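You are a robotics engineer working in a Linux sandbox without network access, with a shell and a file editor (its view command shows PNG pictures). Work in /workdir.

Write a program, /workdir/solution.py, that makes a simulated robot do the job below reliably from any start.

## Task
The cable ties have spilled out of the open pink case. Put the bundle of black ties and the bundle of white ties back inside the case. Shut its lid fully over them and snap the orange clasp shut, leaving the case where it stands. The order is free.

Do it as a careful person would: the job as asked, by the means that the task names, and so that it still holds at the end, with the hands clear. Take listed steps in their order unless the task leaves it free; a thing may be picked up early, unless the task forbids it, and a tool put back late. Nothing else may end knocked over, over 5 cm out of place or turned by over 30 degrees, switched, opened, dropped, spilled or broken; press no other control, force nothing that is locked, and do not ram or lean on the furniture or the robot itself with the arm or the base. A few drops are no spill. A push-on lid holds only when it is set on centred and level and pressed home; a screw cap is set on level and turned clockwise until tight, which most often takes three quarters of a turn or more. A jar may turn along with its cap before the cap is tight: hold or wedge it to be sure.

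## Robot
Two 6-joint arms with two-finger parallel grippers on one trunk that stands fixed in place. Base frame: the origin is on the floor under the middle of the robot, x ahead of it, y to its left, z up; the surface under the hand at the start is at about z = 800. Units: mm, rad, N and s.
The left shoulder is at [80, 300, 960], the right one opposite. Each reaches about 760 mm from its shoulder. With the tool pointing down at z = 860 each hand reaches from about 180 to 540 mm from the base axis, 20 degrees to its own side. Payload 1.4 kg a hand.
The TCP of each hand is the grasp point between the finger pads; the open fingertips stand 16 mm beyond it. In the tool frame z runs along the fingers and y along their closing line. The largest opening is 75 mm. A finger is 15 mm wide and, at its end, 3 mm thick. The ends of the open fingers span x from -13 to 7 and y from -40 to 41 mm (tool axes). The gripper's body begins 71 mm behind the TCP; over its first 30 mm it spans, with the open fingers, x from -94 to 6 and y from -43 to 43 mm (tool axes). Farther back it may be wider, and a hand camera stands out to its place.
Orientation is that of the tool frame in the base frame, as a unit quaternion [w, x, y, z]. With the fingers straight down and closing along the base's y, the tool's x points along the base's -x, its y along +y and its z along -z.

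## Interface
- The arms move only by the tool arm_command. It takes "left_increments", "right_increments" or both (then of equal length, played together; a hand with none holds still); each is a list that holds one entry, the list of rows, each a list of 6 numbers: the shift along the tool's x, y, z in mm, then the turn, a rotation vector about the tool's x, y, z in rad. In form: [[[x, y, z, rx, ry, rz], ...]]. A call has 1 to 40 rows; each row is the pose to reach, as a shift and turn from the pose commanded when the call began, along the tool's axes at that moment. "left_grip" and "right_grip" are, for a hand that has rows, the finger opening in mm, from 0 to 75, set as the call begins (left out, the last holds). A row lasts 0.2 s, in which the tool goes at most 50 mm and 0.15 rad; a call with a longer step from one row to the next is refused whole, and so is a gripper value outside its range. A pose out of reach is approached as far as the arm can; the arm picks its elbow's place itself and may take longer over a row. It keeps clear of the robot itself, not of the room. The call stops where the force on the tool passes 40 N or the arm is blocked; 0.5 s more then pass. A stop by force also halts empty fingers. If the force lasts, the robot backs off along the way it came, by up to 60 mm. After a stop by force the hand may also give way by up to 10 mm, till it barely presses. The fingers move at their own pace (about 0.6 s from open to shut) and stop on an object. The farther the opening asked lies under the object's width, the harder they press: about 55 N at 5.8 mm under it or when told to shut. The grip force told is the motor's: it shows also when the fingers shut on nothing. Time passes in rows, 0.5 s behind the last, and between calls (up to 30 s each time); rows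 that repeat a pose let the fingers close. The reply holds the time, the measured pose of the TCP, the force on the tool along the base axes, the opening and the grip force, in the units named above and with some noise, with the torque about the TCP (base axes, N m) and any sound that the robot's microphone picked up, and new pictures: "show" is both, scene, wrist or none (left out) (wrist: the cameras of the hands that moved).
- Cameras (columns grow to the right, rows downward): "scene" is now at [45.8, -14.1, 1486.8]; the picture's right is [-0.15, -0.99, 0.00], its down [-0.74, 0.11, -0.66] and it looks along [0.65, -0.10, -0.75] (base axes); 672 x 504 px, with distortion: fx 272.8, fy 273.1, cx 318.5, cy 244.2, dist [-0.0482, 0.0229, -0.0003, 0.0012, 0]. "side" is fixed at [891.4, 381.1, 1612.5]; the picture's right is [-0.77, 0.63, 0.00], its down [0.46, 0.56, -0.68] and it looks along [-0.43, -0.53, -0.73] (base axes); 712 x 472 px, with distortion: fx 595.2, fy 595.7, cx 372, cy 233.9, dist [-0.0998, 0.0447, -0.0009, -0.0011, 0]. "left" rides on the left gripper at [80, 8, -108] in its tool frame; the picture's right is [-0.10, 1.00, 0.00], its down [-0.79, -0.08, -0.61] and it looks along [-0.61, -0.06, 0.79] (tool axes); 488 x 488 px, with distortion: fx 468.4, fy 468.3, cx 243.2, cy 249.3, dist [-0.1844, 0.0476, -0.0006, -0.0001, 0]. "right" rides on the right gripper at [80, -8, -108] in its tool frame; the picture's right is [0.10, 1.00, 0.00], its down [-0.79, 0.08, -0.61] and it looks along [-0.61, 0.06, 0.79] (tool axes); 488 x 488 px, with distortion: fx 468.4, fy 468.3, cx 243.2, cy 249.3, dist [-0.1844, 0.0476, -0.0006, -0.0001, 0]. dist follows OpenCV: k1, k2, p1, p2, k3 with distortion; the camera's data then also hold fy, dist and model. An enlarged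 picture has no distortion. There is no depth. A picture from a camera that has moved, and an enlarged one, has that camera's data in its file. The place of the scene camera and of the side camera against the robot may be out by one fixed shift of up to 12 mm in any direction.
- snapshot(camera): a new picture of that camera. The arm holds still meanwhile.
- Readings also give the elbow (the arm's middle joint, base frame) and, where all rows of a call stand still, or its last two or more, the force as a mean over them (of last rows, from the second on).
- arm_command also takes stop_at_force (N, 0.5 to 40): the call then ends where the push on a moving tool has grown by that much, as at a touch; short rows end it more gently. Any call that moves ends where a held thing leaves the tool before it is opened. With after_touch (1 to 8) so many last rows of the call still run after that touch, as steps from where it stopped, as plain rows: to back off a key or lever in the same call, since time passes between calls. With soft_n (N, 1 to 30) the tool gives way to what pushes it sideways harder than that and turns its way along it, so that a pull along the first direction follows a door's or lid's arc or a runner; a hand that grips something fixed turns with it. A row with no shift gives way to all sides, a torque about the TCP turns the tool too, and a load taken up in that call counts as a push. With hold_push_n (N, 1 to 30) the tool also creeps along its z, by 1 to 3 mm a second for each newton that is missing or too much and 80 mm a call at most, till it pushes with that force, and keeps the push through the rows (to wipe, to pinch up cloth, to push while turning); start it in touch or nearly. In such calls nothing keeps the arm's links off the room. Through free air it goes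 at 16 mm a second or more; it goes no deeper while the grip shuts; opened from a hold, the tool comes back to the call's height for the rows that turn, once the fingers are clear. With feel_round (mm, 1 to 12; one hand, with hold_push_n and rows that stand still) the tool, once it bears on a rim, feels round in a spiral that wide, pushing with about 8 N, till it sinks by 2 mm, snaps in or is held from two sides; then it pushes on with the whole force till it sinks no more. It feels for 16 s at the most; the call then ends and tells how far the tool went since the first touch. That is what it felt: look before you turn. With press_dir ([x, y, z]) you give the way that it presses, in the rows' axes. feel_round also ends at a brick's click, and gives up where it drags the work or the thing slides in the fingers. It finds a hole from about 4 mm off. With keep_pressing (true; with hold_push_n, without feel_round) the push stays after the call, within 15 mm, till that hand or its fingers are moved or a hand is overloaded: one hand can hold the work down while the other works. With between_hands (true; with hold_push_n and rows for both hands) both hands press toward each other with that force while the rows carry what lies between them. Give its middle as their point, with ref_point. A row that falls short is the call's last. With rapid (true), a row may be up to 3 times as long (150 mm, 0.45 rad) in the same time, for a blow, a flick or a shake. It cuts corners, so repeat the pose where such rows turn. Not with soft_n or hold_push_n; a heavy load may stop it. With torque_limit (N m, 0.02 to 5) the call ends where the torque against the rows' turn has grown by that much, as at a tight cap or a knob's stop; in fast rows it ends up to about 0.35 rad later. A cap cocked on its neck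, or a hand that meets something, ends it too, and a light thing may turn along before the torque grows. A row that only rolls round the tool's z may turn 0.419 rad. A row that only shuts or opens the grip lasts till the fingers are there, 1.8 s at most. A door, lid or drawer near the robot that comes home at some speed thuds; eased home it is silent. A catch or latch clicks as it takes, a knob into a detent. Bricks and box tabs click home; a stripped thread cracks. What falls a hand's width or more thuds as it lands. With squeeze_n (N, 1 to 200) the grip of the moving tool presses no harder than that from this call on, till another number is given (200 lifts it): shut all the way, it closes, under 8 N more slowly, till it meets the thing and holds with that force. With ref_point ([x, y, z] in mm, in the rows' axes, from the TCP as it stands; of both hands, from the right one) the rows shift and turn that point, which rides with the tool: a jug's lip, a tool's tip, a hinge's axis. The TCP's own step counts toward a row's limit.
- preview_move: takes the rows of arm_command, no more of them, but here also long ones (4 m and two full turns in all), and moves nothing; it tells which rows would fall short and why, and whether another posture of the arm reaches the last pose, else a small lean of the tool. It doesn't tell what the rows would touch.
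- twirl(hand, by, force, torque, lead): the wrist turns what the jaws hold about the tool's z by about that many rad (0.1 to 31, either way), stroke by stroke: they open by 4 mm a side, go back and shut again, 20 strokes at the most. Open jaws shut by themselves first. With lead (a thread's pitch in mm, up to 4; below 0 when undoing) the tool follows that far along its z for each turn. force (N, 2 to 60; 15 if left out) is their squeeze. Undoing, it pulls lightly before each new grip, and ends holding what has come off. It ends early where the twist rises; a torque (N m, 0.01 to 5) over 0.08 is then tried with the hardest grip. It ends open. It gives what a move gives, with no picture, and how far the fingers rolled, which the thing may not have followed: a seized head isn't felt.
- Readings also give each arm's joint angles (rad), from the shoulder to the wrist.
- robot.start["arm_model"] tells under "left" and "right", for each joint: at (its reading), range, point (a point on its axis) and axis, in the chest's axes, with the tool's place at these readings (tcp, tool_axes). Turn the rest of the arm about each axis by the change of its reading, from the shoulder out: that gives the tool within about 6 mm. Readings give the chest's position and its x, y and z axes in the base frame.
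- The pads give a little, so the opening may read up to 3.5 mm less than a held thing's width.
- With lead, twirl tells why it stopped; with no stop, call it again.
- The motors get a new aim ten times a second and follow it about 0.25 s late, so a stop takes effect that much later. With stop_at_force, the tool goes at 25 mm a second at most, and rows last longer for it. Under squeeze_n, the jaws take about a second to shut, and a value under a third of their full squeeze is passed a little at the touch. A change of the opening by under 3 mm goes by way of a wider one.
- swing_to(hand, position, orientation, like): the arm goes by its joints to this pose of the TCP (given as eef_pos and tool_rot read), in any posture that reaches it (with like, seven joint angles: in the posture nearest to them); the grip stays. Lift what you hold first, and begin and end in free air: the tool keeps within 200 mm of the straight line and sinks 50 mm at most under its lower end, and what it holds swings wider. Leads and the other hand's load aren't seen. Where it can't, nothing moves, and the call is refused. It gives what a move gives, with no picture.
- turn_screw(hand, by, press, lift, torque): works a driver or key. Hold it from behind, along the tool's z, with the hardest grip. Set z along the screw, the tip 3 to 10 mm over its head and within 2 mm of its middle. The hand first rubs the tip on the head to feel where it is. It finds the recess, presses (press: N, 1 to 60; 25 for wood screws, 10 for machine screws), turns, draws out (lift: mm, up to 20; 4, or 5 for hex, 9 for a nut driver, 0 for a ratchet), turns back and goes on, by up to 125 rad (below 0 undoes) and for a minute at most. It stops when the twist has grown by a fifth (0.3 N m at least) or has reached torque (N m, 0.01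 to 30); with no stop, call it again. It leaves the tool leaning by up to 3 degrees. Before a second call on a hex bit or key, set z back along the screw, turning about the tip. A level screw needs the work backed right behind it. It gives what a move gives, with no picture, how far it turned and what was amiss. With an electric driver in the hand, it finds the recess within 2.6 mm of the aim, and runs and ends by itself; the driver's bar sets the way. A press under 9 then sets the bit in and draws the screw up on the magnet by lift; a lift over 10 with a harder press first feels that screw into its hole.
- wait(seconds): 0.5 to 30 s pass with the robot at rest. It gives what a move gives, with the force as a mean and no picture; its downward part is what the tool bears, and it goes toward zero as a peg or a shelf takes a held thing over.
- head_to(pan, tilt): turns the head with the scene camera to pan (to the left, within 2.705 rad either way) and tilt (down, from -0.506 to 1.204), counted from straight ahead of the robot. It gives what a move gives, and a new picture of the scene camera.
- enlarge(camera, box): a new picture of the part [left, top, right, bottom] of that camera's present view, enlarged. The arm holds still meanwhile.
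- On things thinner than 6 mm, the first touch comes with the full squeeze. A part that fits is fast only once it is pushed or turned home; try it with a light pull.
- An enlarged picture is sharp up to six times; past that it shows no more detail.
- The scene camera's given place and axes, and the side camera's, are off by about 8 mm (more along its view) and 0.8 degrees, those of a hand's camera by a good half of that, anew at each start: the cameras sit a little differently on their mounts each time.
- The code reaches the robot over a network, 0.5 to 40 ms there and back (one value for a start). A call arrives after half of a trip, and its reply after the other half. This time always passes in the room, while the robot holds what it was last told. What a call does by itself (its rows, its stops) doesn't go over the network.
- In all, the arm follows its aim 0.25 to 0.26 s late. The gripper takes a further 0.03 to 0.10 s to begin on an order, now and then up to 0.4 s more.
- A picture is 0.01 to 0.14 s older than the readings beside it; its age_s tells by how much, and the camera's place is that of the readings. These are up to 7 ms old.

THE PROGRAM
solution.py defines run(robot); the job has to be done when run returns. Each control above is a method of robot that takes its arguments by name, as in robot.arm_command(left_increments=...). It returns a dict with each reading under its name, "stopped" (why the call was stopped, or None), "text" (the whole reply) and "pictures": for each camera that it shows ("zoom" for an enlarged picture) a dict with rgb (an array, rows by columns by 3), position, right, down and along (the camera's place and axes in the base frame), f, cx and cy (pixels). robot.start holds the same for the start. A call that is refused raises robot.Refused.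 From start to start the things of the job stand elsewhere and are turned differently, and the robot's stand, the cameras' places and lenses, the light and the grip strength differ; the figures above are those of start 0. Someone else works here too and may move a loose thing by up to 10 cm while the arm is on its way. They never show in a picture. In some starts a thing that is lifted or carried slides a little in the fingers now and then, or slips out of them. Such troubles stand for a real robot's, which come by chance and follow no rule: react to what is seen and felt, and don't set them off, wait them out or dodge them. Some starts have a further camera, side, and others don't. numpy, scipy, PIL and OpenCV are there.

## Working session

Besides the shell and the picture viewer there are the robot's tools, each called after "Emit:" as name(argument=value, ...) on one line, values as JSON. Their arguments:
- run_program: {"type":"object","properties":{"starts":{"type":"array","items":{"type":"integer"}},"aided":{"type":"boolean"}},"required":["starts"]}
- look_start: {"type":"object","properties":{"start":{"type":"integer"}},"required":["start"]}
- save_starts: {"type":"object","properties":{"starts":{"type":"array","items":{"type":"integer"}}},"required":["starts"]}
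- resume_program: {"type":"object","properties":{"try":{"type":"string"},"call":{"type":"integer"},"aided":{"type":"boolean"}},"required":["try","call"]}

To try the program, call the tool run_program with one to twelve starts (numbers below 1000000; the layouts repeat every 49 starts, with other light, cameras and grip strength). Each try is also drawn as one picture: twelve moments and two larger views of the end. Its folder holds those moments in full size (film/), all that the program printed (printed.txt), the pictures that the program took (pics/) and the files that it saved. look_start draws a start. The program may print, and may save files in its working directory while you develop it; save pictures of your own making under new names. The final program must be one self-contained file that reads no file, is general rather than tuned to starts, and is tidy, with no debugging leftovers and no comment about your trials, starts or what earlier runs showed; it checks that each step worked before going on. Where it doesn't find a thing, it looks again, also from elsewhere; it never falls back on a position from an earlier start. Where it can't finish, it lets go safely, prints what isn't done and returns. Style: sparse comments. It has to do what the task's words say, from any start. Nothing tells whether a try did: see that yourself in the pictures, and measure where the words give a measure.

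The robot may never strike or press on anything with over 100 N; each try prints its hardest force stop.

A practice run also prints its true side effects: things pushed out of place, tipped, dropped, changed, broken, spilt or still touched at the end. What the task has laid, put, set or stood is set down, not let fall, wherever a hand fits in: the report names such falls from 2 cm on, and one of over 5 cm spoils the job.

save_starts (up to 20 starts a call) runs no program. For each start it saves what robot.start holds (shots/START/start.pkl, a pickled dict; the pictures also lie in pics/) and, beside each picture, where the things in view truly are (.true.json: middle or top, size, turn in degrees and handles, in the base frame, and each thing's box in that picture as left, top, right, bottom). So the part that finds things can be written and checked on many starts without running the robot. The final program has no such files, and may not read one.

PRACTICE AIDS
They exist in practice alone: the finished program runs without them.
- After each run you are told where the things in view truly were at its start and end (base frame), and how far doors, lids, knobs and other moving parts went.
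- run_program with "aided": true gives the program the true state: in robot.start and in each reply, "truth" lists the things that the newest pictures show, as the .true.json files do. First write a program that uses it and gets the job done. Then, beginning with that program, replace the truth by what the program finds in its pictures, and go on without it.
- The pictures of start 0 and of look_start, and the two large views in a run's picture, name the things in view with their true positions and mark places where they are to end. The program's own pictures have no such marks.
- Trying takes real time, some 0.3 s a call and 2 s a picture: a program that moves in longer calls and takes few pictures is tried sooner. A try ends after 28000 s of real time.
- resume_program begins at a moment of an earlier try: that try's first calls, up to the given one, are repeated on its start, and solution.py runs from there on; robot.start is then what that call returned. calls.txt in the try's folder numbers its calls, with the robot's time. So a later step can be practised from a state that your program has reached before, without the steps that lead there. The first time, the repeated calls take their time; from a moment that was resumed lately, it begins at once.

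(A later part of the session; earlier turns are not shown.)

```bash
cd /workdir && wc -l kin.py vision.py arm.py world.py plan.py task.py && cat vision.py
```

```text
  103 kin.py
  351 vision.py
  179 arm.py
  179 world.py
  347 plan.py
  452 task.py
 1611 total
import copy
import cv2
import numpy as np
from kin import *


def solve(residual, sigma, scales=(None,), steps=6):
    """Gauss-Newton for offsets from zero with priors sigma; gives them and their covariance.
    Each scale narrows what counts as an inlier; without one, all residuals count and have a spread of 1."""
    sigma = np.asarray(sigma, float)
    x = np.zeros(len(sigma))
    nudges = np.diag(np.clip(sigma, 1e-3, 1.0) * 0.01)
    for scale in scales:
        for _ in range(steps):
            r = residual(x)
            J = np.stack([(residual(x + n) - r) / n.sum() if s else 0 * r for n, s in zip(nudges, sigma)], 1)
            w = 1 / (1 + (r / scale) ** 2) ** 2 / scale ** 2 if scale else np.ones(len(r))
            prior = np.maximum(sigma, 1e-6) ** -2
            cov = np.linalg.inv(J.T @ (J * w[:, None]) + np.diag(prior))
            step = -cov @ (J.T @ (w * r) + prior * x)
            x = x + step
            if np.abs(J @ step).mean() < 0.03 * (scale or 1):
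                break
    return x, cov


def search(spans, cost, first, enough=np.inf, seed=None, batch=400):
    """The cheapest point found in a box, by random trials that gather round the best ones.
    A result that is near enough but not below it is searched for again at more length."""
    rng = np.random.default_rng(0)
    low, high = np.array(spans, float).T
    for count, rounds, shrink in ((first, 5, 0.65), (4000, 14, 0.85)):
        x = rng.uniform(low, high, (count, len(low)))
        if seed is not None:
            x[0] = seed
        c = cost(x)
        for k in range(rounds):
            best = np.argsort(c)[:max(4, int(0.12 * batch * shrink ** (1.6 * k)))]
            step = rng.normal(size=(batch, len(low))) * (rng.random((batch, len(low))) < 0.5) * 0.15 * shrink ** k
            trial = np.clip(x[rng.choice(best, batch)] + step * (high - low), low, high)
            x, c = np.r_[x[best], trial], np.r_[c[best], cost(trial)]
        seed = x[c.argmin()]
        if not enough < c.min() < enough + 100:
            break
    return seed, c.min()


def sample(image, uv):
    uv = uv.astype(np.float32)
    return cv2.remap(image.astype(np.float32), uv[..., 0], uv[..., 1], cv2.INTER_LINEAR)


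def ramp(v, low, high):
    return np.clip((v - low) / (high - low), 0, 1)


class View:
    """A picture with its camera, and its pixels sorted by colour."""

    def __init__(self, pic):
        self.rgb = cv2.GaussianBlur(pic['rgb'].astype(np.float32), (0, 0), 0.7)
        self.size = np.array(self.rgb.shape[1::-1])
        self.p = np.array(pic['position'], float)
        self.R = Rot.from_matrix(np.array([pic['right'], pic['down'], pic['along']], float).T).as_matrix()
        self.K = np.array([[pic['f'], 0, pic['cx']], [0, pic.get('fy', pic['f']), pic['cy']], [0, 0, 1]])
        self.dist = np.array(pic.get('dist', np.zeros(5)), float)
        self.hidden = np.zeros(self.rgb.shape[:2], bool)
        r, g, b = np.moveaxis(self.rgb, -1, 0)
        total = r + g + b + 15
        self.blueness, self.redness, self.yellowness = (b - r) / total, (r - g) / total, (g - b) / total
        self.blue = (self.blueness > 0.125) & (b > g)
        self.warm = (self.redness > 0.06) & (self.blueness < -0.02) & (r > 50)
        self.orange, self.pink = self.warm & (self.yellowness > 0.08), self.warm & (self.yellowness < 0.04)
        self.light = total / (np.median(total[self.blue]) if self.blue.sum() > 500 else 330)

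    def moved(self, turn, shift):
        other = copy.copy(self)
        other.R, other.p = turn @ self.R, self.p + shift
        return other

    def flat(self, uv):
        uv = np.asarray(uv, float).reshape(-1, 1, 2)
        if not len(uv):
            return np.zeros((0, 2))
        return cv2.undistortPointsIter(uv, self.K, self.dist, None, None, (3, 20, 1e-8)).reshape(-1, 2)

    def pixels(self, points):
        c = (np.asarray(points, float) - self.p) @ self.R
        n = c[..., :2] / np.maximum(c[..., 2:], 1.0)
        r2 = np.minimum(dot(n, n), 1.0 if self.dist[0] < -0.12 else 4.0)[..., None]
        k1, k2, p1, p2, k3 = self.dist
        n = n * (1 + r2 * (k1 + r2 * (k2 + r2 * k3)) + 2 * (n @ [p2, p1])[..., None]) + r2 * [p2, p1]
        return np.clip(n * self.K[[0, 1], [0, 1]] + self.K[:2, 2], -9000, 9000)

    def on_plane(self, uv, z):
        n = self.flat(uv)
        rays = np.c_[n, np.ones(len(n))] @ self.R.T
        return self.p + rays * ((z - self.p[2]) / np.minimum(rays[:, 2:], -0.05))

    def covered(self, solids, grow=1):
        mask = np.zeros(self.hidden.shape, np.uint8)
        for v in solids:
            cv2.fillConvexPoly(mask, cv2.convexHull(self.pixels(v).astype(np.int32)), 1)
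        return cv2.dilate(mask, np.ones((grow, grow), np.uint8)) > 0

    def hide(self, solids, grow=9):
        self.hidden = self.hidden | self.covered(solids, grow)


def outline(view, inside, outside, channel):
    """Sub-pixel points where the one mask borders on the other."""
    mask = cv2.morphologyEx(inside.astype(np.uint8), cv2.MORPH_OPEN, np.ones((3, 3), np.uint8))
    rings = [c[:, 0] for c in cv2.findContours(mask, cv2.RETR_LIST, cv2.CHAIN_APPROX_NONE)[0] if len(c) > 60]
    if not rings:
        return np.zeros((0, 2))
    uv = np.concatenate(rings)
    uv = uv[::max(2, len(uv) // 900)]
    soft = cv2.GaussianBlur(mask.astype(np.float32), (0, 0), 1.5)
    normal = -unit(np.stack([cv2.Sobel(soft, -1, *d)[uv[:, 1], uv[:, 0]] for d in ((1, 0), (0, 1))], -1))
    t = np.arange(-4, 4.1, 0.5)
    across = uv[:, None] + normal[:, None] * t[:, None]
    good = (sample(outside, across)[:, -2:].min(1) > 0.5) & (sample(mask, across)[:, 0] > 0.5)
    good &= ~view.hidden[uv[:, 1], uv[:, 0]]
    drop = np.maximum(-np.diff(sample(channel, across), axis=1), 0) ** 2
    offset = drop @ (t[1:] - 0.25) / (drop.sum(1) + 1e-6)
    return view.flat((uv + normal * offset[:, None])[good])


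def outside_by(solids, R, t, points):
    """Signed distance of picture points from the joint silhouette of convex solids."""
    best = np.full(len(points), np.inf)
    for v in solids:
        c = v @ R.T + t
        n = c[:, :2] / np.maximum(c[:, 2:], 5)
        hull = n[cv2.convexHull((n * 1000).astype(np.float32), returnPoints=False)[:, 0]]
        edge = np.roll(hull, -1, 0) - hull
        normal = unit(edge[:, ::-1] * [1, -1])
        best = np.minimum(best, (points @ normal.T - dot(hull, normal)).max(1))
    return best


def block(xs, ys, zs):
    return np.array([(x, y, z) for x in xs for y in ys for z in zs], float)


def slab(half_x, half_y, zs, radius, bevels):
    a = np.linspace(0, np.pi / 2, 4)
    layers = ((zs[0], bevels[0]), (zs[0] + bevels[0], 0), (zs[1] - bevels[1], 0), (zs[1], bevels[1]))
    return np.concatenate([np.c_[sx * (half_x - radius + (radius - inset) * np.cos(a)),
                                 sy * (half_y - radius + (radius - inset) * np.sin(a)), z + 0 * a]
                           for z, inset in layers for sx in (-1, 1) for sy in (-1, 1)])


class Case:
    """The case's own frame: origin on the table under its middle, x toward the clasp, y toward the lid's hinge."""
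    HINGE = np.array([0.0, 58.0, 36.0])
    PIVOT = np.array([98.0, 0.0, 16.0])
    LID_OPEN, CLASP_OPEN = np.radians([110, 70])
    BODY = [slab(95, 55, (0, 36), 12, (4.7, 1.3)), block((-64, -36), (56, 60), (34, 38)),
            block((36, 64), (56, 60), (34, 38))]
    LID = [slab(96.5, 56.5, (36.4, 44.6), 3.4, (1.7, 1.7)), block((-17.5, 17.5), (-68.5, -50), (38.6, 43.4)),
           block((90, 103.6), (-14.8, 14.8), (37.4, 42.1))]
    CLASP = [block((96, 100), (-16, 16), (14, 18)), block((98, 108), (-12.7, 12.7), (18.8, 19.6)),
             block((105.5, 107.8), (-12.6, 12.6), (19.6, 47)), block((98.4, 111.6), (-12.7, 12.7), (43.6, 47))]

    def __init__(self, xy, yaw, lid=LID_OPEN, clasp=CLASP_OPEN):
        self.p, self.yaw, self.lid, self.clasp = np.array([xy[0], xy[1], TABLE]), yaw, lid, clasp
        self.R = rot([0, 0, yaw])

    def changed(self, x):
        return Case(self.p[:2] + x[:2], self.yaw + x[2], self.lid + x[3], self.clasp + x[4])

    def world(self, v):
        return np.asarray(v, float) @ self.R.T + self.p

    def local(self, v):
        return (v - self.p) @ self.R

    def covers(self, v):
        return (np.abs(self.local(v)[..., :2]) < [95, 54]).all(-1)

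    def on_lid(self, v, angle=None):
        turn = rot([-(self.lid if angle is None else angle), 0, 0])
        return self.world((np.asarray(v, float) - self.HINGE) @ turn.T + self.HINGE)

    def on_clasp(self, v, angle=None):
        turn = rot(np.multiply.outer(self.clasp if angle is None else angle, [0, 1, 0]))
        return self.world((turn @ (np.asarray(v, float) - self.PIVOT)[..., None])[..., 0] + self.PIVOT)

    def pink(self):
        return [self.world(v) for v in self.BODY] + [self.on_lid(v) for v in self.LID]

    def orange(self):
        return [self.on_clasp(v) for v in self.CLASP]


class Fit:
    """The case's outline fitted to a picture. camera: how far its turn and place may be off; loose: likewise the
    case's place, turn, lid and clasp. Holds the corrected view and case, and how much outline (mm) agrees."""

    def __init__(self, view, case, camera, loose, scales=(12, 4, 1.2)):
        r, g, b = np.moveaxis(view.rgb, -1, 0)
        rim = outline(view, view.warm, view.blue, r - b)
        seam = outline(view, view.orange, view.warm & ~view.orange, g - b)
        distance = np.linalg.norm(case.p - view.p)

        def residual(x):
            seen, c = view.moved(rot(x[:3]), x[3:6]), case.changed(x[6:])
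            R, t = seen.R.T, -seen.R.T @ seen.p
            clasp = outside_by(c.orange(), R, t, np.r_[rim, seam])
            return distance * np.r_[np.minimum(outside_by(c.pink(), R, t, rim), clasp[:len(rim)]), clasp[len(rim):]]

        near = np.abs(residual(np.zeros(11))) < 6 * scales[0]
        rim, seam = rim[near[:len(rim)]], seam[near[len(rim):]]
        self.view, self.case, self.length, self.share = view, case, 0, 0.0
        if len(rim) >= 30:
            sigma = [camera[0]] * 3 + [camera[1]] * 3 + [loose[0], *loose]
            x, cov = solve(residual, sigma, scales)
            others = [x[10], *np.linspace(0, Case.CLASP_OPEN, 15) - case.clasp]
            best = others[np.argmin([np.minimum(np.abs(residual(np.r_[x[:10], a])), 3).sum() for a in others])]
            if abs(best - x[10]) > 0.1:
                case = case.changed([0, 0, 0, 0, best])
                x, cov = solve(residual, sigma, scales)
            miss = np.abs(residual(x))[:len(rim)]
            self.view, self.case, self.cov = view.moved(rot(x[:3]), x[3:6]), case.changed(x[6:]), cov
            self.length = 4 * len(np.unique(np.floor(rim[miss < 1.5] * distance / 4), axis=0))
            self.share = (miss < 1.5).sum() / max(1, (miss < 25).sum())
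        self.good = self.length > 170 and self.share > 0.55


def guess_cases(view, lids):
    """Rough poses of the case, best first, from the largest pink patch."""
    pink = cv2.morphologyEx((view.pink & (view.light > 0.45)).astype(np.uint8), cv2.MORPH_OPEN, np.ones((5, 5), np.uint8))
    count, labels, stats, _ = cv2.connectedComponentsWithStats(cv2.dilate(pink, np.ones((11, 11), np.uint8)))
    if count < 2:
        return []
    patch = (labels == 1 + np.argmax(stats[1:, 4])) & (pink > 0)
    middle = view.on_plane(np.argwhere(patch).mean(0)[::-1], TABLE + 40)[0]
    clasp = cv2.morphologyEx(view.orange.astype(np.uint8), cv2.MORPH_OPEN, np.ones((3, 3), np.uint8)) > 0
    found = []
    for lid in lids:
        for yaw in np.radians(np.arange(0, 360, 10)):
            case = Case(middle, yaw, lid)
            for _ in range(2):
                mask = view.covered(case.pink())
                if mask.any():
                    shift = middle - view.on_plane(np.argwhere(mask).mean(0)[::-1], TABLE + 40)[0]
                    case = Case(case.p + shift, yaw, lid)
            mask = view.covered(case.pink())
            reach = view.covered([case.world(block((90, 135), (-25, 25), (0, 45)))])
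            found.append(((mask & patch).sum() / (mask | patch).sum() + 0.05 * ((reach & clasp).sum() > 15), case))
    return [c for score, c in sorted(found, key=lambda f: -f[0]) if score > 0.4]


FINGER_RIM = np.array([(7.7, 6.5, -5), (7.7, 2.7, 16), (7.7, 0, 16), (-3, 0, 16), (-21, 0, -4)])


def fingertips(view, tcp, R, gap):
    """Where the two fingertips show in a hand camera's picture; None if they do not stand out."""
    grad = np.stack([cv2.Sobel(view.rgb, -1, 1, 0), cv2.Sobel(view.rgb, -1, 0, 1)], -1) / 8
    shifts = np.stack(np.meshgrid(np.arange(-45, 46.0), np.arange(-45, 46.0)), -1)
    found = []
    for side in (-1, 1):
        corners = view.pixels(tcp + ((FINGER_RIM + [0, gap / 2, 0]) * [1, side, 1]) @ R.T)
        score, count = 0, 0
        for a, b in zip(corners, corners[1:]):
            normal = unit((b - a)[::-1] * [1, -1])
            strength = np.tanh(np.linalg.norm(grad @ normal, axis=-1) / 25)
            strength -= 0.5 * np.tanh(np.linalg.norm(grad @ unit(b - a), axis=-1) / 25)
            for uv in np.linspace(a, b, int(np.linalg.norm(b - a) / 2) + 3)[1:-1]:
                score, count = score + sample(strength, shifts + uv), count + 1
        fine = cv2.resize(score / count, None, fx=5, fy=5, interpolation=cv2.INTER_CUBIC)
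        if fine.max() < 0.3:
            return None
        found.append(corners[2] + (np.array(np.unravel_index(fine.argmax(), fine.shape))[::-1] - 2) / 5 - 45)
    return view.flat(found)


class Bundle:
    HALF = 69.5

    def __init__(self, p, yaw, pitch=0.0, score=1.0):
        self.p, self.yaw, self.pitch, self.score = np.array(p, float), yaw, pitch, score
        self.R = turn(2, yaw) @ turn(1, pitch)

    def points(self):
        return self.p + np.outer(np.linspace(-self.HALF, self.HALF, 7), self.R[:, 0])


def resting(case, x):
    """Middles and pitches of bundles that lie over (x, y, yaw): on the table, in the case or on its rim."""
    s = np.linspace(-Bundle.HALF, Bundle.HALF, 20)
    line = np.c_[x[:, :2], 0 * x[:, 0]][:, None] + s[:, None] * turn(2, x[:, 2])[:, None, :, 0]
    inside = case.covers(line)
    crossing = np.diff(inside, axis=1)
    rim = np.pad(crossing, ((0, 0), (1, 0))) & (s > 0) | np.pad(crossing, ((0, 0), (0, 1))) & (s < 0)
    ground = np.where(rim, 42, 6 + 3 * inside)
    slopes = (ground[:, None, 10:] - ground[:, :10, None]) / (s[10:] - s[:10, None])
    heights = (ground[:, :10, None] - slopes * s[:10, None]).reshape(len(x), -1)
    return np.c_[x[:, :2], TABLE + heights.max(1)], -np.arctan(slopes.reshape(len(x), -1)[np.arange(len(x)), heights.argmax(1)])


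def bundle_weights(s, t, flare=7.5):
    """For places along and across a bundle: how much each counts as the bundle, and as the strip on either side."""
    out = np.maximum(np.abs(t) - (5.0 + flare * np.abs(s) / Bundle.HALF), np.abs(s) - Bundle.HALF)
    ring = ramp(out, 1, 5) * ramp(out, 14, 10)
    return [(w / w.sum()).astype(np.float32) for w in (ramp(out, 1, -1), ring * (t > 0), ring * (t < 0))]


def find_bundle(view, case, colour, centre, radius, allowed=None):
    """The best match for a bundle of that colour, with bare table or case round it, within radius of centre."""
    tint, light = (0.16, (0.85, 0.6)) if colour == 'black' else (0.11, (0.85, 1.15))
    plain = ramp(np.abs(view.redness), tint, 0.65 * tint) * ramp(view.yellowness, 0.2, 0.1) * ramp(view.blueness, 0.19, 0.11)
    like = plain * ramp(view.light, *light)
    bare = np.maximum(ramp(view.blueness, 0.09, 0.14), view.warm) * (1 - like)
    blur = 1.3 * view.K[0, 0] / np.linalg.norm(np.r_[centre[:2], TABLE] - view.p)
    evidence = cv2.GaussianBlur((2 * np.dstack([like, bare, bare]) - 1) * ~view.hidden[..., None], (0, 0), blur)

    def score(ties, left, right):
        return 0.5 * ties + 0.4 * np.minimum(left, right) + 0.1 * np.maximum(left, right)

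    def square(half):
        return np.meshgrid(*[3.0 * np.arange(-(half // 3), half // 3 + 1)] * 2)

    x, y = square(radius + 90)
    grid = np.stack([x + centre[0], y + centre[1], 0 * x + TABLE + 7], -1)
    tops, grid = cv2.split(sample(evidence, view.pixels(grid))), grid[30:-30, 30:-30]
    (x, y), yaws = square(90), np.radians(np.arange(0, 180, 6))
    scores = np.array([score(*[cv2.matchTemplate(top, w, cv2.TM_CCORR) for top, w in zip(tops, bundle_weights(
        x * np.cos(yaw) + y * np.sin(yaw), y * np.cos(yaw) - x * np.sin(yaw)))]) for yaw in yaws])
    if allowed:
        scores[:, ~allowed(grid)] = -1
    k, i, j = np.unravel_index(scores.argmax(), scores.shape)
    rough = np.r_[grid[i, j, :2], yaws[k]]
    spots = block(np.arange(-82, 83, 4), np.arange(-24, 25, 3), (0,))

    def refined(flare, rise):
        weights = np.transpose(bundle_weights(*spots.T[:2], flare))

        def cost(x):
            p, pitch = resting(case, x)
            seen = sample(evidence, view.pixels(p[:, None] + rise * UP + spots @ np.swapaxes(turn(2, x[:, 2]) @ turn(1, pitch), 1, 2)))
            return (0.03 + 0.05 * rise) * (p[:, 2] > TABLE + 12) - score(*(seen * weights).sum(1).T)

        x, c = search(rough[:, None] + np.outer([30, 30, 0.3], [-1, 1]), cost, 1500, seed=rough)
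        p, pitch = resting(case, x[None])
        return Bundle(p[0], x[2], pitch[0], -c)

    flat = refined(7.5, 0)
    on_edge = refined(2, 7) if 0.3 < flat.score < 0.75 else flat
    return on_edge if on_edge.score > flat.score + 0.05 else flat
```

```bash
cd /workdir && cat world.py && cat runs/042_start44/log.txt | head -80
```

```text
import copy
import cv2
import numpy as np
from scipy import ndimage
from scipy.spatial.distance import cdist
from vision import *

# Balls (x, y, z, radius) in tool axes; a finger's y counts outward from its pad.
FINGER_BALLS = np.array([(x, r, z, r) for z, r, xs in (
    (14.5, 1.5, (-2, 6)), (7, 2.5, (-8, -1, 5)), (-3, 3.5, (-16, -6, 4)), (-15, 4.5, (-25, -11, 3)),
    (-30, 6, (-38, -18, 2)), (-48, 8, (-58, -30, 0)), (-63, 9, (-85, -58, -30, -2))) for x in xs])
BODY_BALLS = np.array([(x, y, -86, 17) for x in (-80, -44, -8) for y in (-28, 0, 28)]
                      + [(-44, 0, z, 34) for z in (-115, -140, -166)] + [(20, 0, -112, 9), (50, 0, -112, 9)])
FINGERS = 2 * len(FINGER_BALLS)
COARSE = np.r_[0:FINGERS:5, FINGERS:FINGERS + len(BODY_BALLS) + 6]
# The robot itself keeps its arms this much farther apart at the wrist, the links and the elbow.
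BULK = np.r_[np.zeros(len(COARSE) - 9), 25, 0, 0, 0, 28, 23, 16, 16, 40]
# The left half of the robot's beam, mast and shoulder mount.
TRUNK = [((-200, -1, 0), (178, 420, 890)), ((-35, -1, 0), (35, 35, 1600)), ((10, 230, 0), (120, 370, 1000))]


def hand_balls(side, gap):
    fingers = [(FINGER_BALLS + [0, gap / 2, 0, 0]) * [1, s, 1, 1] for s in (-1, 1)]
    return np.concatenate([*fingers, BODY_BALLS, [(85, 8 if side == 'left' else -8, -113, 16)]])


def arm_balls(arm, q, gap, held=None):
    """Middles and radii of balls that cover the hand, the arm's links and what is held, with a margin."""
    p, R, joints = arm.model.forward(q)
    hand = hand_balls(arm.side, gap)
    links = np.array([(0, 0.5, 0.5), (0, 1, 0), (0.25, 0.75, 0), (0.5, 0.5, 0), (1, 0, 0)]) @ joints
    middles = [p[..., None, :] + hand[:, :3] @ R.swapaxes(-1, -2), links]
    radii = [hand[:, 3] + 0.04 * (16 - hand[:, 2]), [48] * 5]
    if held is not None:
        middles.append(p[..., None, :] + held @ R.swapaxes(-1, -2))
        radii.append([4] * held.shape[-2])
    return np.concatenate(middles, -2), np.concatenate(radii)


def swept(arm, qs, gap):
    balls, radii = arm_balls(arm, np.atleast_2d(qs), gap)
    upper = arm.model.base + np.array([[0.4], [0.7]]) * (balls[:, -1:] - arm.model.base)
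    return np.hstack([balls[:, COARSE], upper]).reshape(-1, 3), np.tile([*radii[COARSE] + BULK, 73, 78], len(balls))


def box_distance(v, low, high):
    d = np.maximum(np.subtract(low, v), v - high)
    return np.sqrt((np.maximum(d, 0) ** 2).sum(-1)) + np.minimum(d.max(-1), 0)


def disc(radius):
    return cv2.getStructuringElement(cv2.MORPH_ELLIPSE, (2 * radius + 1,) * 2)


class Room:
    """Distances to whatever else stands on the table, bounded by its outline in a picture from above."""
    CELL, CORNER, SHAPE = 7.0, np.array([140.0, -700.0, TABLE]), (120, 200, 56)

    def __init__(self, view):
        ground = self.CORNER + self.CELL * np.moveaxis(np.indices((*self.SHAPE[:2], 1)), 0, -1)[:, :, 0]
        levels = self.CELL * np.arange(self.SHAPE[2])

        def below(mask, z=0):
            return (sample(mask, view.pixels(ground + z * UP)) > 0.5).astype(np.uint8)

        def opened(mask, radius):
            return cv2.morphologyEx(mask, cv2.MORPH_OPEN, disc(radius))

        blue = opened(below(view.blue), 2)
        table = np.maximum.accumulate(cv2.fillConvexPoly(blue, cv2.convexHull(cv2.findNonZero(blue)), 1), axis=0)
        taken = below(~view.blue & ~view.hidden) & cv2.dilate(cv2.erode(table, disc(1)), np.ones((1, 61), np.uint8))
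        pale = cv2.morphologyEx(below(~view.blue & ~view.warm & (view.light > 1.2)), cv2.MORPH_CLOSE, disc(2))
        solid = opened(taken & ~cv2.dilate(opened(pale, 4), disc(3)), 1)
        # The foot of a large thing lies in shadow and mirrors the table's blue.
        dim = ~view.blue | (view.light < 0.55)
        foot = cv2.dilate(solid & cv2.dilate(opened(solid, 8), disc(12)), disc(4))
        solid |= foot & below(dim & ~view.hidden, levels[2])
        for ring in cv2.findContours(solid, cv2.RETR_EXTERNAL, cv2.CHAIN_APPROX_SIMPLE)[0]:
            solid |= cv2.fillConvexPoly(np.zeros_like(solid), cv2.convexHull(ring), 1) & below(view.hidden)
        depth = self.CELL * cv2.distanceTransform(solid, cv2.DIST_L2, 5)
        cap = np.minimum(5 * cv2.dilate(depth, disc(6)), 165 + np.maximum(depth - 60, 0))
        self.height = 12.0 * taken
        columns = view.pixels(ground[solid > 0][:, None] + levels[:, None] * UP)
        hull = (sample(cv2.morphologyEx(dim.astype(np.uint8), cv2.MORPH_CLOSE, disc(3)), columns) > 0.5) | (levels < 14)
        self.height[solid > 0] = np.minimum(cap[solid > 0], self.CELL * np.logical_and.accumulate(hull, 1).sum(1))
        self.build(depth)

    def build(self, depth):
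        levels = self.CELL * np.arange(self.SHAPE[2])
        empty = levels >= self.height[..., None]
        self.field = self.CELL * (ndimage.distance_transform_edt(empty) - 0.5)
        self.field[~empty] = -np.minimum(depth[..., None], self.height[..., None] - levels)[~empty]

    def distance(self, v):
        return ndimage.map_coordinates(self.field, np.moveaxis((v - self.CORNER) / self.CELL, -1, 0), order=1, mode='nearest')


def case_distances(case, v, lid=None, clasp=None):
    """Distances from the case's body, its lid and its clasp; the angles may be arrays."""
    v = case.local(v)
    body = np.maximum(box_distance(v, (-95, -55, 0), (95, 55, 36)), -box_distance(v, (-92, -52, -99), (92, 52, 999)))

    def undo(centre, i, angle):
        d, c, s = v - centre, np.cos(angle), np.sin(angle)
        turned = d.copy()
        turned[..., i], turned[..., 2] = c * d[..., i] - s * d[..., 2], s * d[..., i] + c * d[..., 2]
        return turned + centre

    on_lid = undo(Case.HINGE, 1, case.lid if lid is None else lid)
    on_clasp = undo(Case.PIVOT, 0, case.clasp if clasp is None else clasp)
    return (body, np.min([box_distance(on_lid, b.min(0), b.max(0)) for b in Case.LID], 0),
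            np.min([box_distance(on_clasp, b.min(0), b.max(0)) for b in Case.CLASP[2:]], 0))


class World:
    """bundles: the loose ones; packed: those in the case, in its frame; other: the arm that stands in the way."""

    def __init__(self, room, case):
        self.room, self.case, self.bundles, self.packed, self.other = room, case, {}, {}, None

    def knows(self, colour):
        return colour in self.bundles or colour in self.packed

    def note(self, colour, bundle):
        self.bundles.pop(colour, None)
        self.packed.pop(colour, None)
        if self.case.covers(bundle.p) and bundle.p[2] < TABLE + 12:
            self.packed[colour] = Bundle(self.case.local(bundle.p), bundle.yaw - self.case.yaw)
        else:
            self.bundles[colour] = bundle

    def beside(self, arm, p, R):
        """This world with that arm standing in it at all those poses."""
        world = copy.copy(self)
        world.other = swept(arm, arm.model.inverse(p, R)[0], 0)
        return world

    def clearance(self, v):
        return np.min([self.room.distance(v), *case_distances(self.case, v)], 0)

    def from_other(self, v):
        middles, sizes = self.other
        return (cdist(v.reshape(-1, 3), middles) - sizes).min(1).reshape(v.shape[:-1])

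    def crowding(self, arm, q, gap, held=None, touch='', skip=None, **angles):
        """By how many mm the arm comes too near anything. held: points that ride with the tool; touch: the parts of
        the case that the fingers may meet; skip: the bundle that does not count."""
        held = arm.held if held is None else held
        balls, radii = arm_balls(arm, q, gap, held)
        finger = np.arange(len(radii)) < FINGERS
        carried = np.arange(len(radii)) >= len(radii) - (0 if held is None else held.shape[-2])
        near = np.minimum(self.room.distance(balls), balls[..., 2] - TABLE + 12 * (finger | carried))
        close = balls[..., 0] < 260
        near[close] = np.min([near[close], *[box_distance(np.abs(balls[close]), *box) for box in TRUNK]], 0)
        body, lid, clasp = case_distances(self.case, balls, **angles)
        # A touch on the open lid's top tips the case over.
        for name, d in (('body', body), ('lid', lid - 7 * ~(finger | carried)), ('clasp', clasp)):
            near = np.minimum(near, d + 12 * finger * (name in touch))
        packed = {colour: Bundle(self.case.world(b.p), b.yaw + self.case.yaw) for colour, b in self.packed.items()}
        for colour, b in {**self.bundles, **packed}.items():
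            if colour != skip:
                near = np.minimum(near, box_distance((balls - b.p) @ b.R, (-70, -13, -6), (70, 13, 6)) + 4 - 6 * carried)
        if self.other is not None:
            near[..., COARSE] = np.minimum(near[..., COARSE], self.from_other(balls[..., COARSE, :]) - BULK - 26)
        return (radii - near).max(-1)

    def shortfall(self, arm, p, R, gap, **options):
        """For each path of poses, the worst lack of clearance or reach in mm; below zero there is room to spare."""
        q, room = arm.model.inverse(p, R)
        lack = -200 * room.min(-1)
        near = lack < 60
        options = {k: v[near] if isinstance(v, np.ndarray) and len(v) == len(near) else v for k, v in options.items()}
        lack[~near] += 60
        lack[near] = np.maximum(lack[near], 0) + np.maximum(self.crowding(arm, q[near], gap, **options).max(-1), np.minimum(lack[near], 0))
        return lack


def strain(lack):
    return 0.4 * np.maximum(lack + 8, 0) + 3 * np.maximum(lack, 0)
#4 survey black [354.  18. 806.] 0.87
#4 survey white [637.74  16.42 806.  ] 0.71
#4 plan_carry right [-11.32  -0.51  -0.01   0.29  -0.15   0.4   -0.53 -16.87   1.12  -0.04   0.01  -0.02   0.01] 6.4
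#7 look case 620 0.99 [ 0.1 -0.1  0. ] [109.1  72.1] gaze -0.82
#10 look case 1012 0.99 [-0.4  0.2  0. ] [109.6  70.4] gaze -0.78
#10 plan_carry right [ 0.44 -0.57  0.01 -0.11  0.19  0.24  2.36 -6.85  0.22 -0.05  0.    0.04  0.34] 5.4
#13 look for black [-3.9 -1.8  0. ] 0.88
#13 exact [ -0.15  -0.54   0.01   0.    -0.13   0.17   1.83 -14.99   0.    -0.09   0.    -0.03   0.34] 3.4
#19 gripped 24.9 [0.7 2.7 1.7]
#23 look case 488 1.0 [0.7 0.  0. ] [109.9  71.2] gaze -0.82
#23 lay [  0.03 -17.71   0.     0.01   0.    -0.09   0.39] 0.7951675803732315 INHAND [10.  5.  9.] yaw 0 tilt 42
#26 in place 0.042
#28 release 24.9 [-1.5  0.3  0.3] INHAND [ 10. -13.   1.] yaw 0 tilt 5
#30 plan_look right  3.8
#33 look case 836 0.99 [-0.9  0.2  0. ] [109.4  70.7] gaze -0.71
#33 inside black [ -3.5 -20.6   9. ] 0 0.8 TRUE [ -5. -20.  10.] yaw 1 tilt 0
#33 inside white [-49.9  76.1  32.3] 60 0.15 TRUE [-17. 181.   6.] yaw 74 tilt 0
#33 plan_carry right [46.31 -0.88 -0.25 -0.45  6.    0.02  8.68 19.06  9.55  0.01  0.1   0.27  0.27] 32.4
#33 plan_move left [41.21 -0.8  -0.25 -0.45  0.    0.3  -0.11 -0.62  0.91] 17.9
#37 look case 224 0.28 None [120.3 -10.3] gaze -0.76
#40 survey black [ 672.   -192.77  831.39] 0.23
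#40 survey white [637.73  16.74 806.  ] 0.71
#43 look case 296 0.31 None [103.2  28.8] gaze -0.83
#46 survey black [ 672.   -192.91  831.39] 0.23
#46 survey white [637.73  16.74 806.  ] 0.71
#49 look case 160 0.25 None [118.8  69.1] gaze -0.75
#52 survey black [ 672.   -192.91  831.39] 0.23
#52 survey white [637.73  16.74 806.  ] 0.71
#55 look case 260 0.29 None [99.3 81.6] gaze -0.86
#58 survey black [ 672.   -193.2   831.39] 0.23
#58 survey white [637.73  16.74 806.  ] 0.71
```

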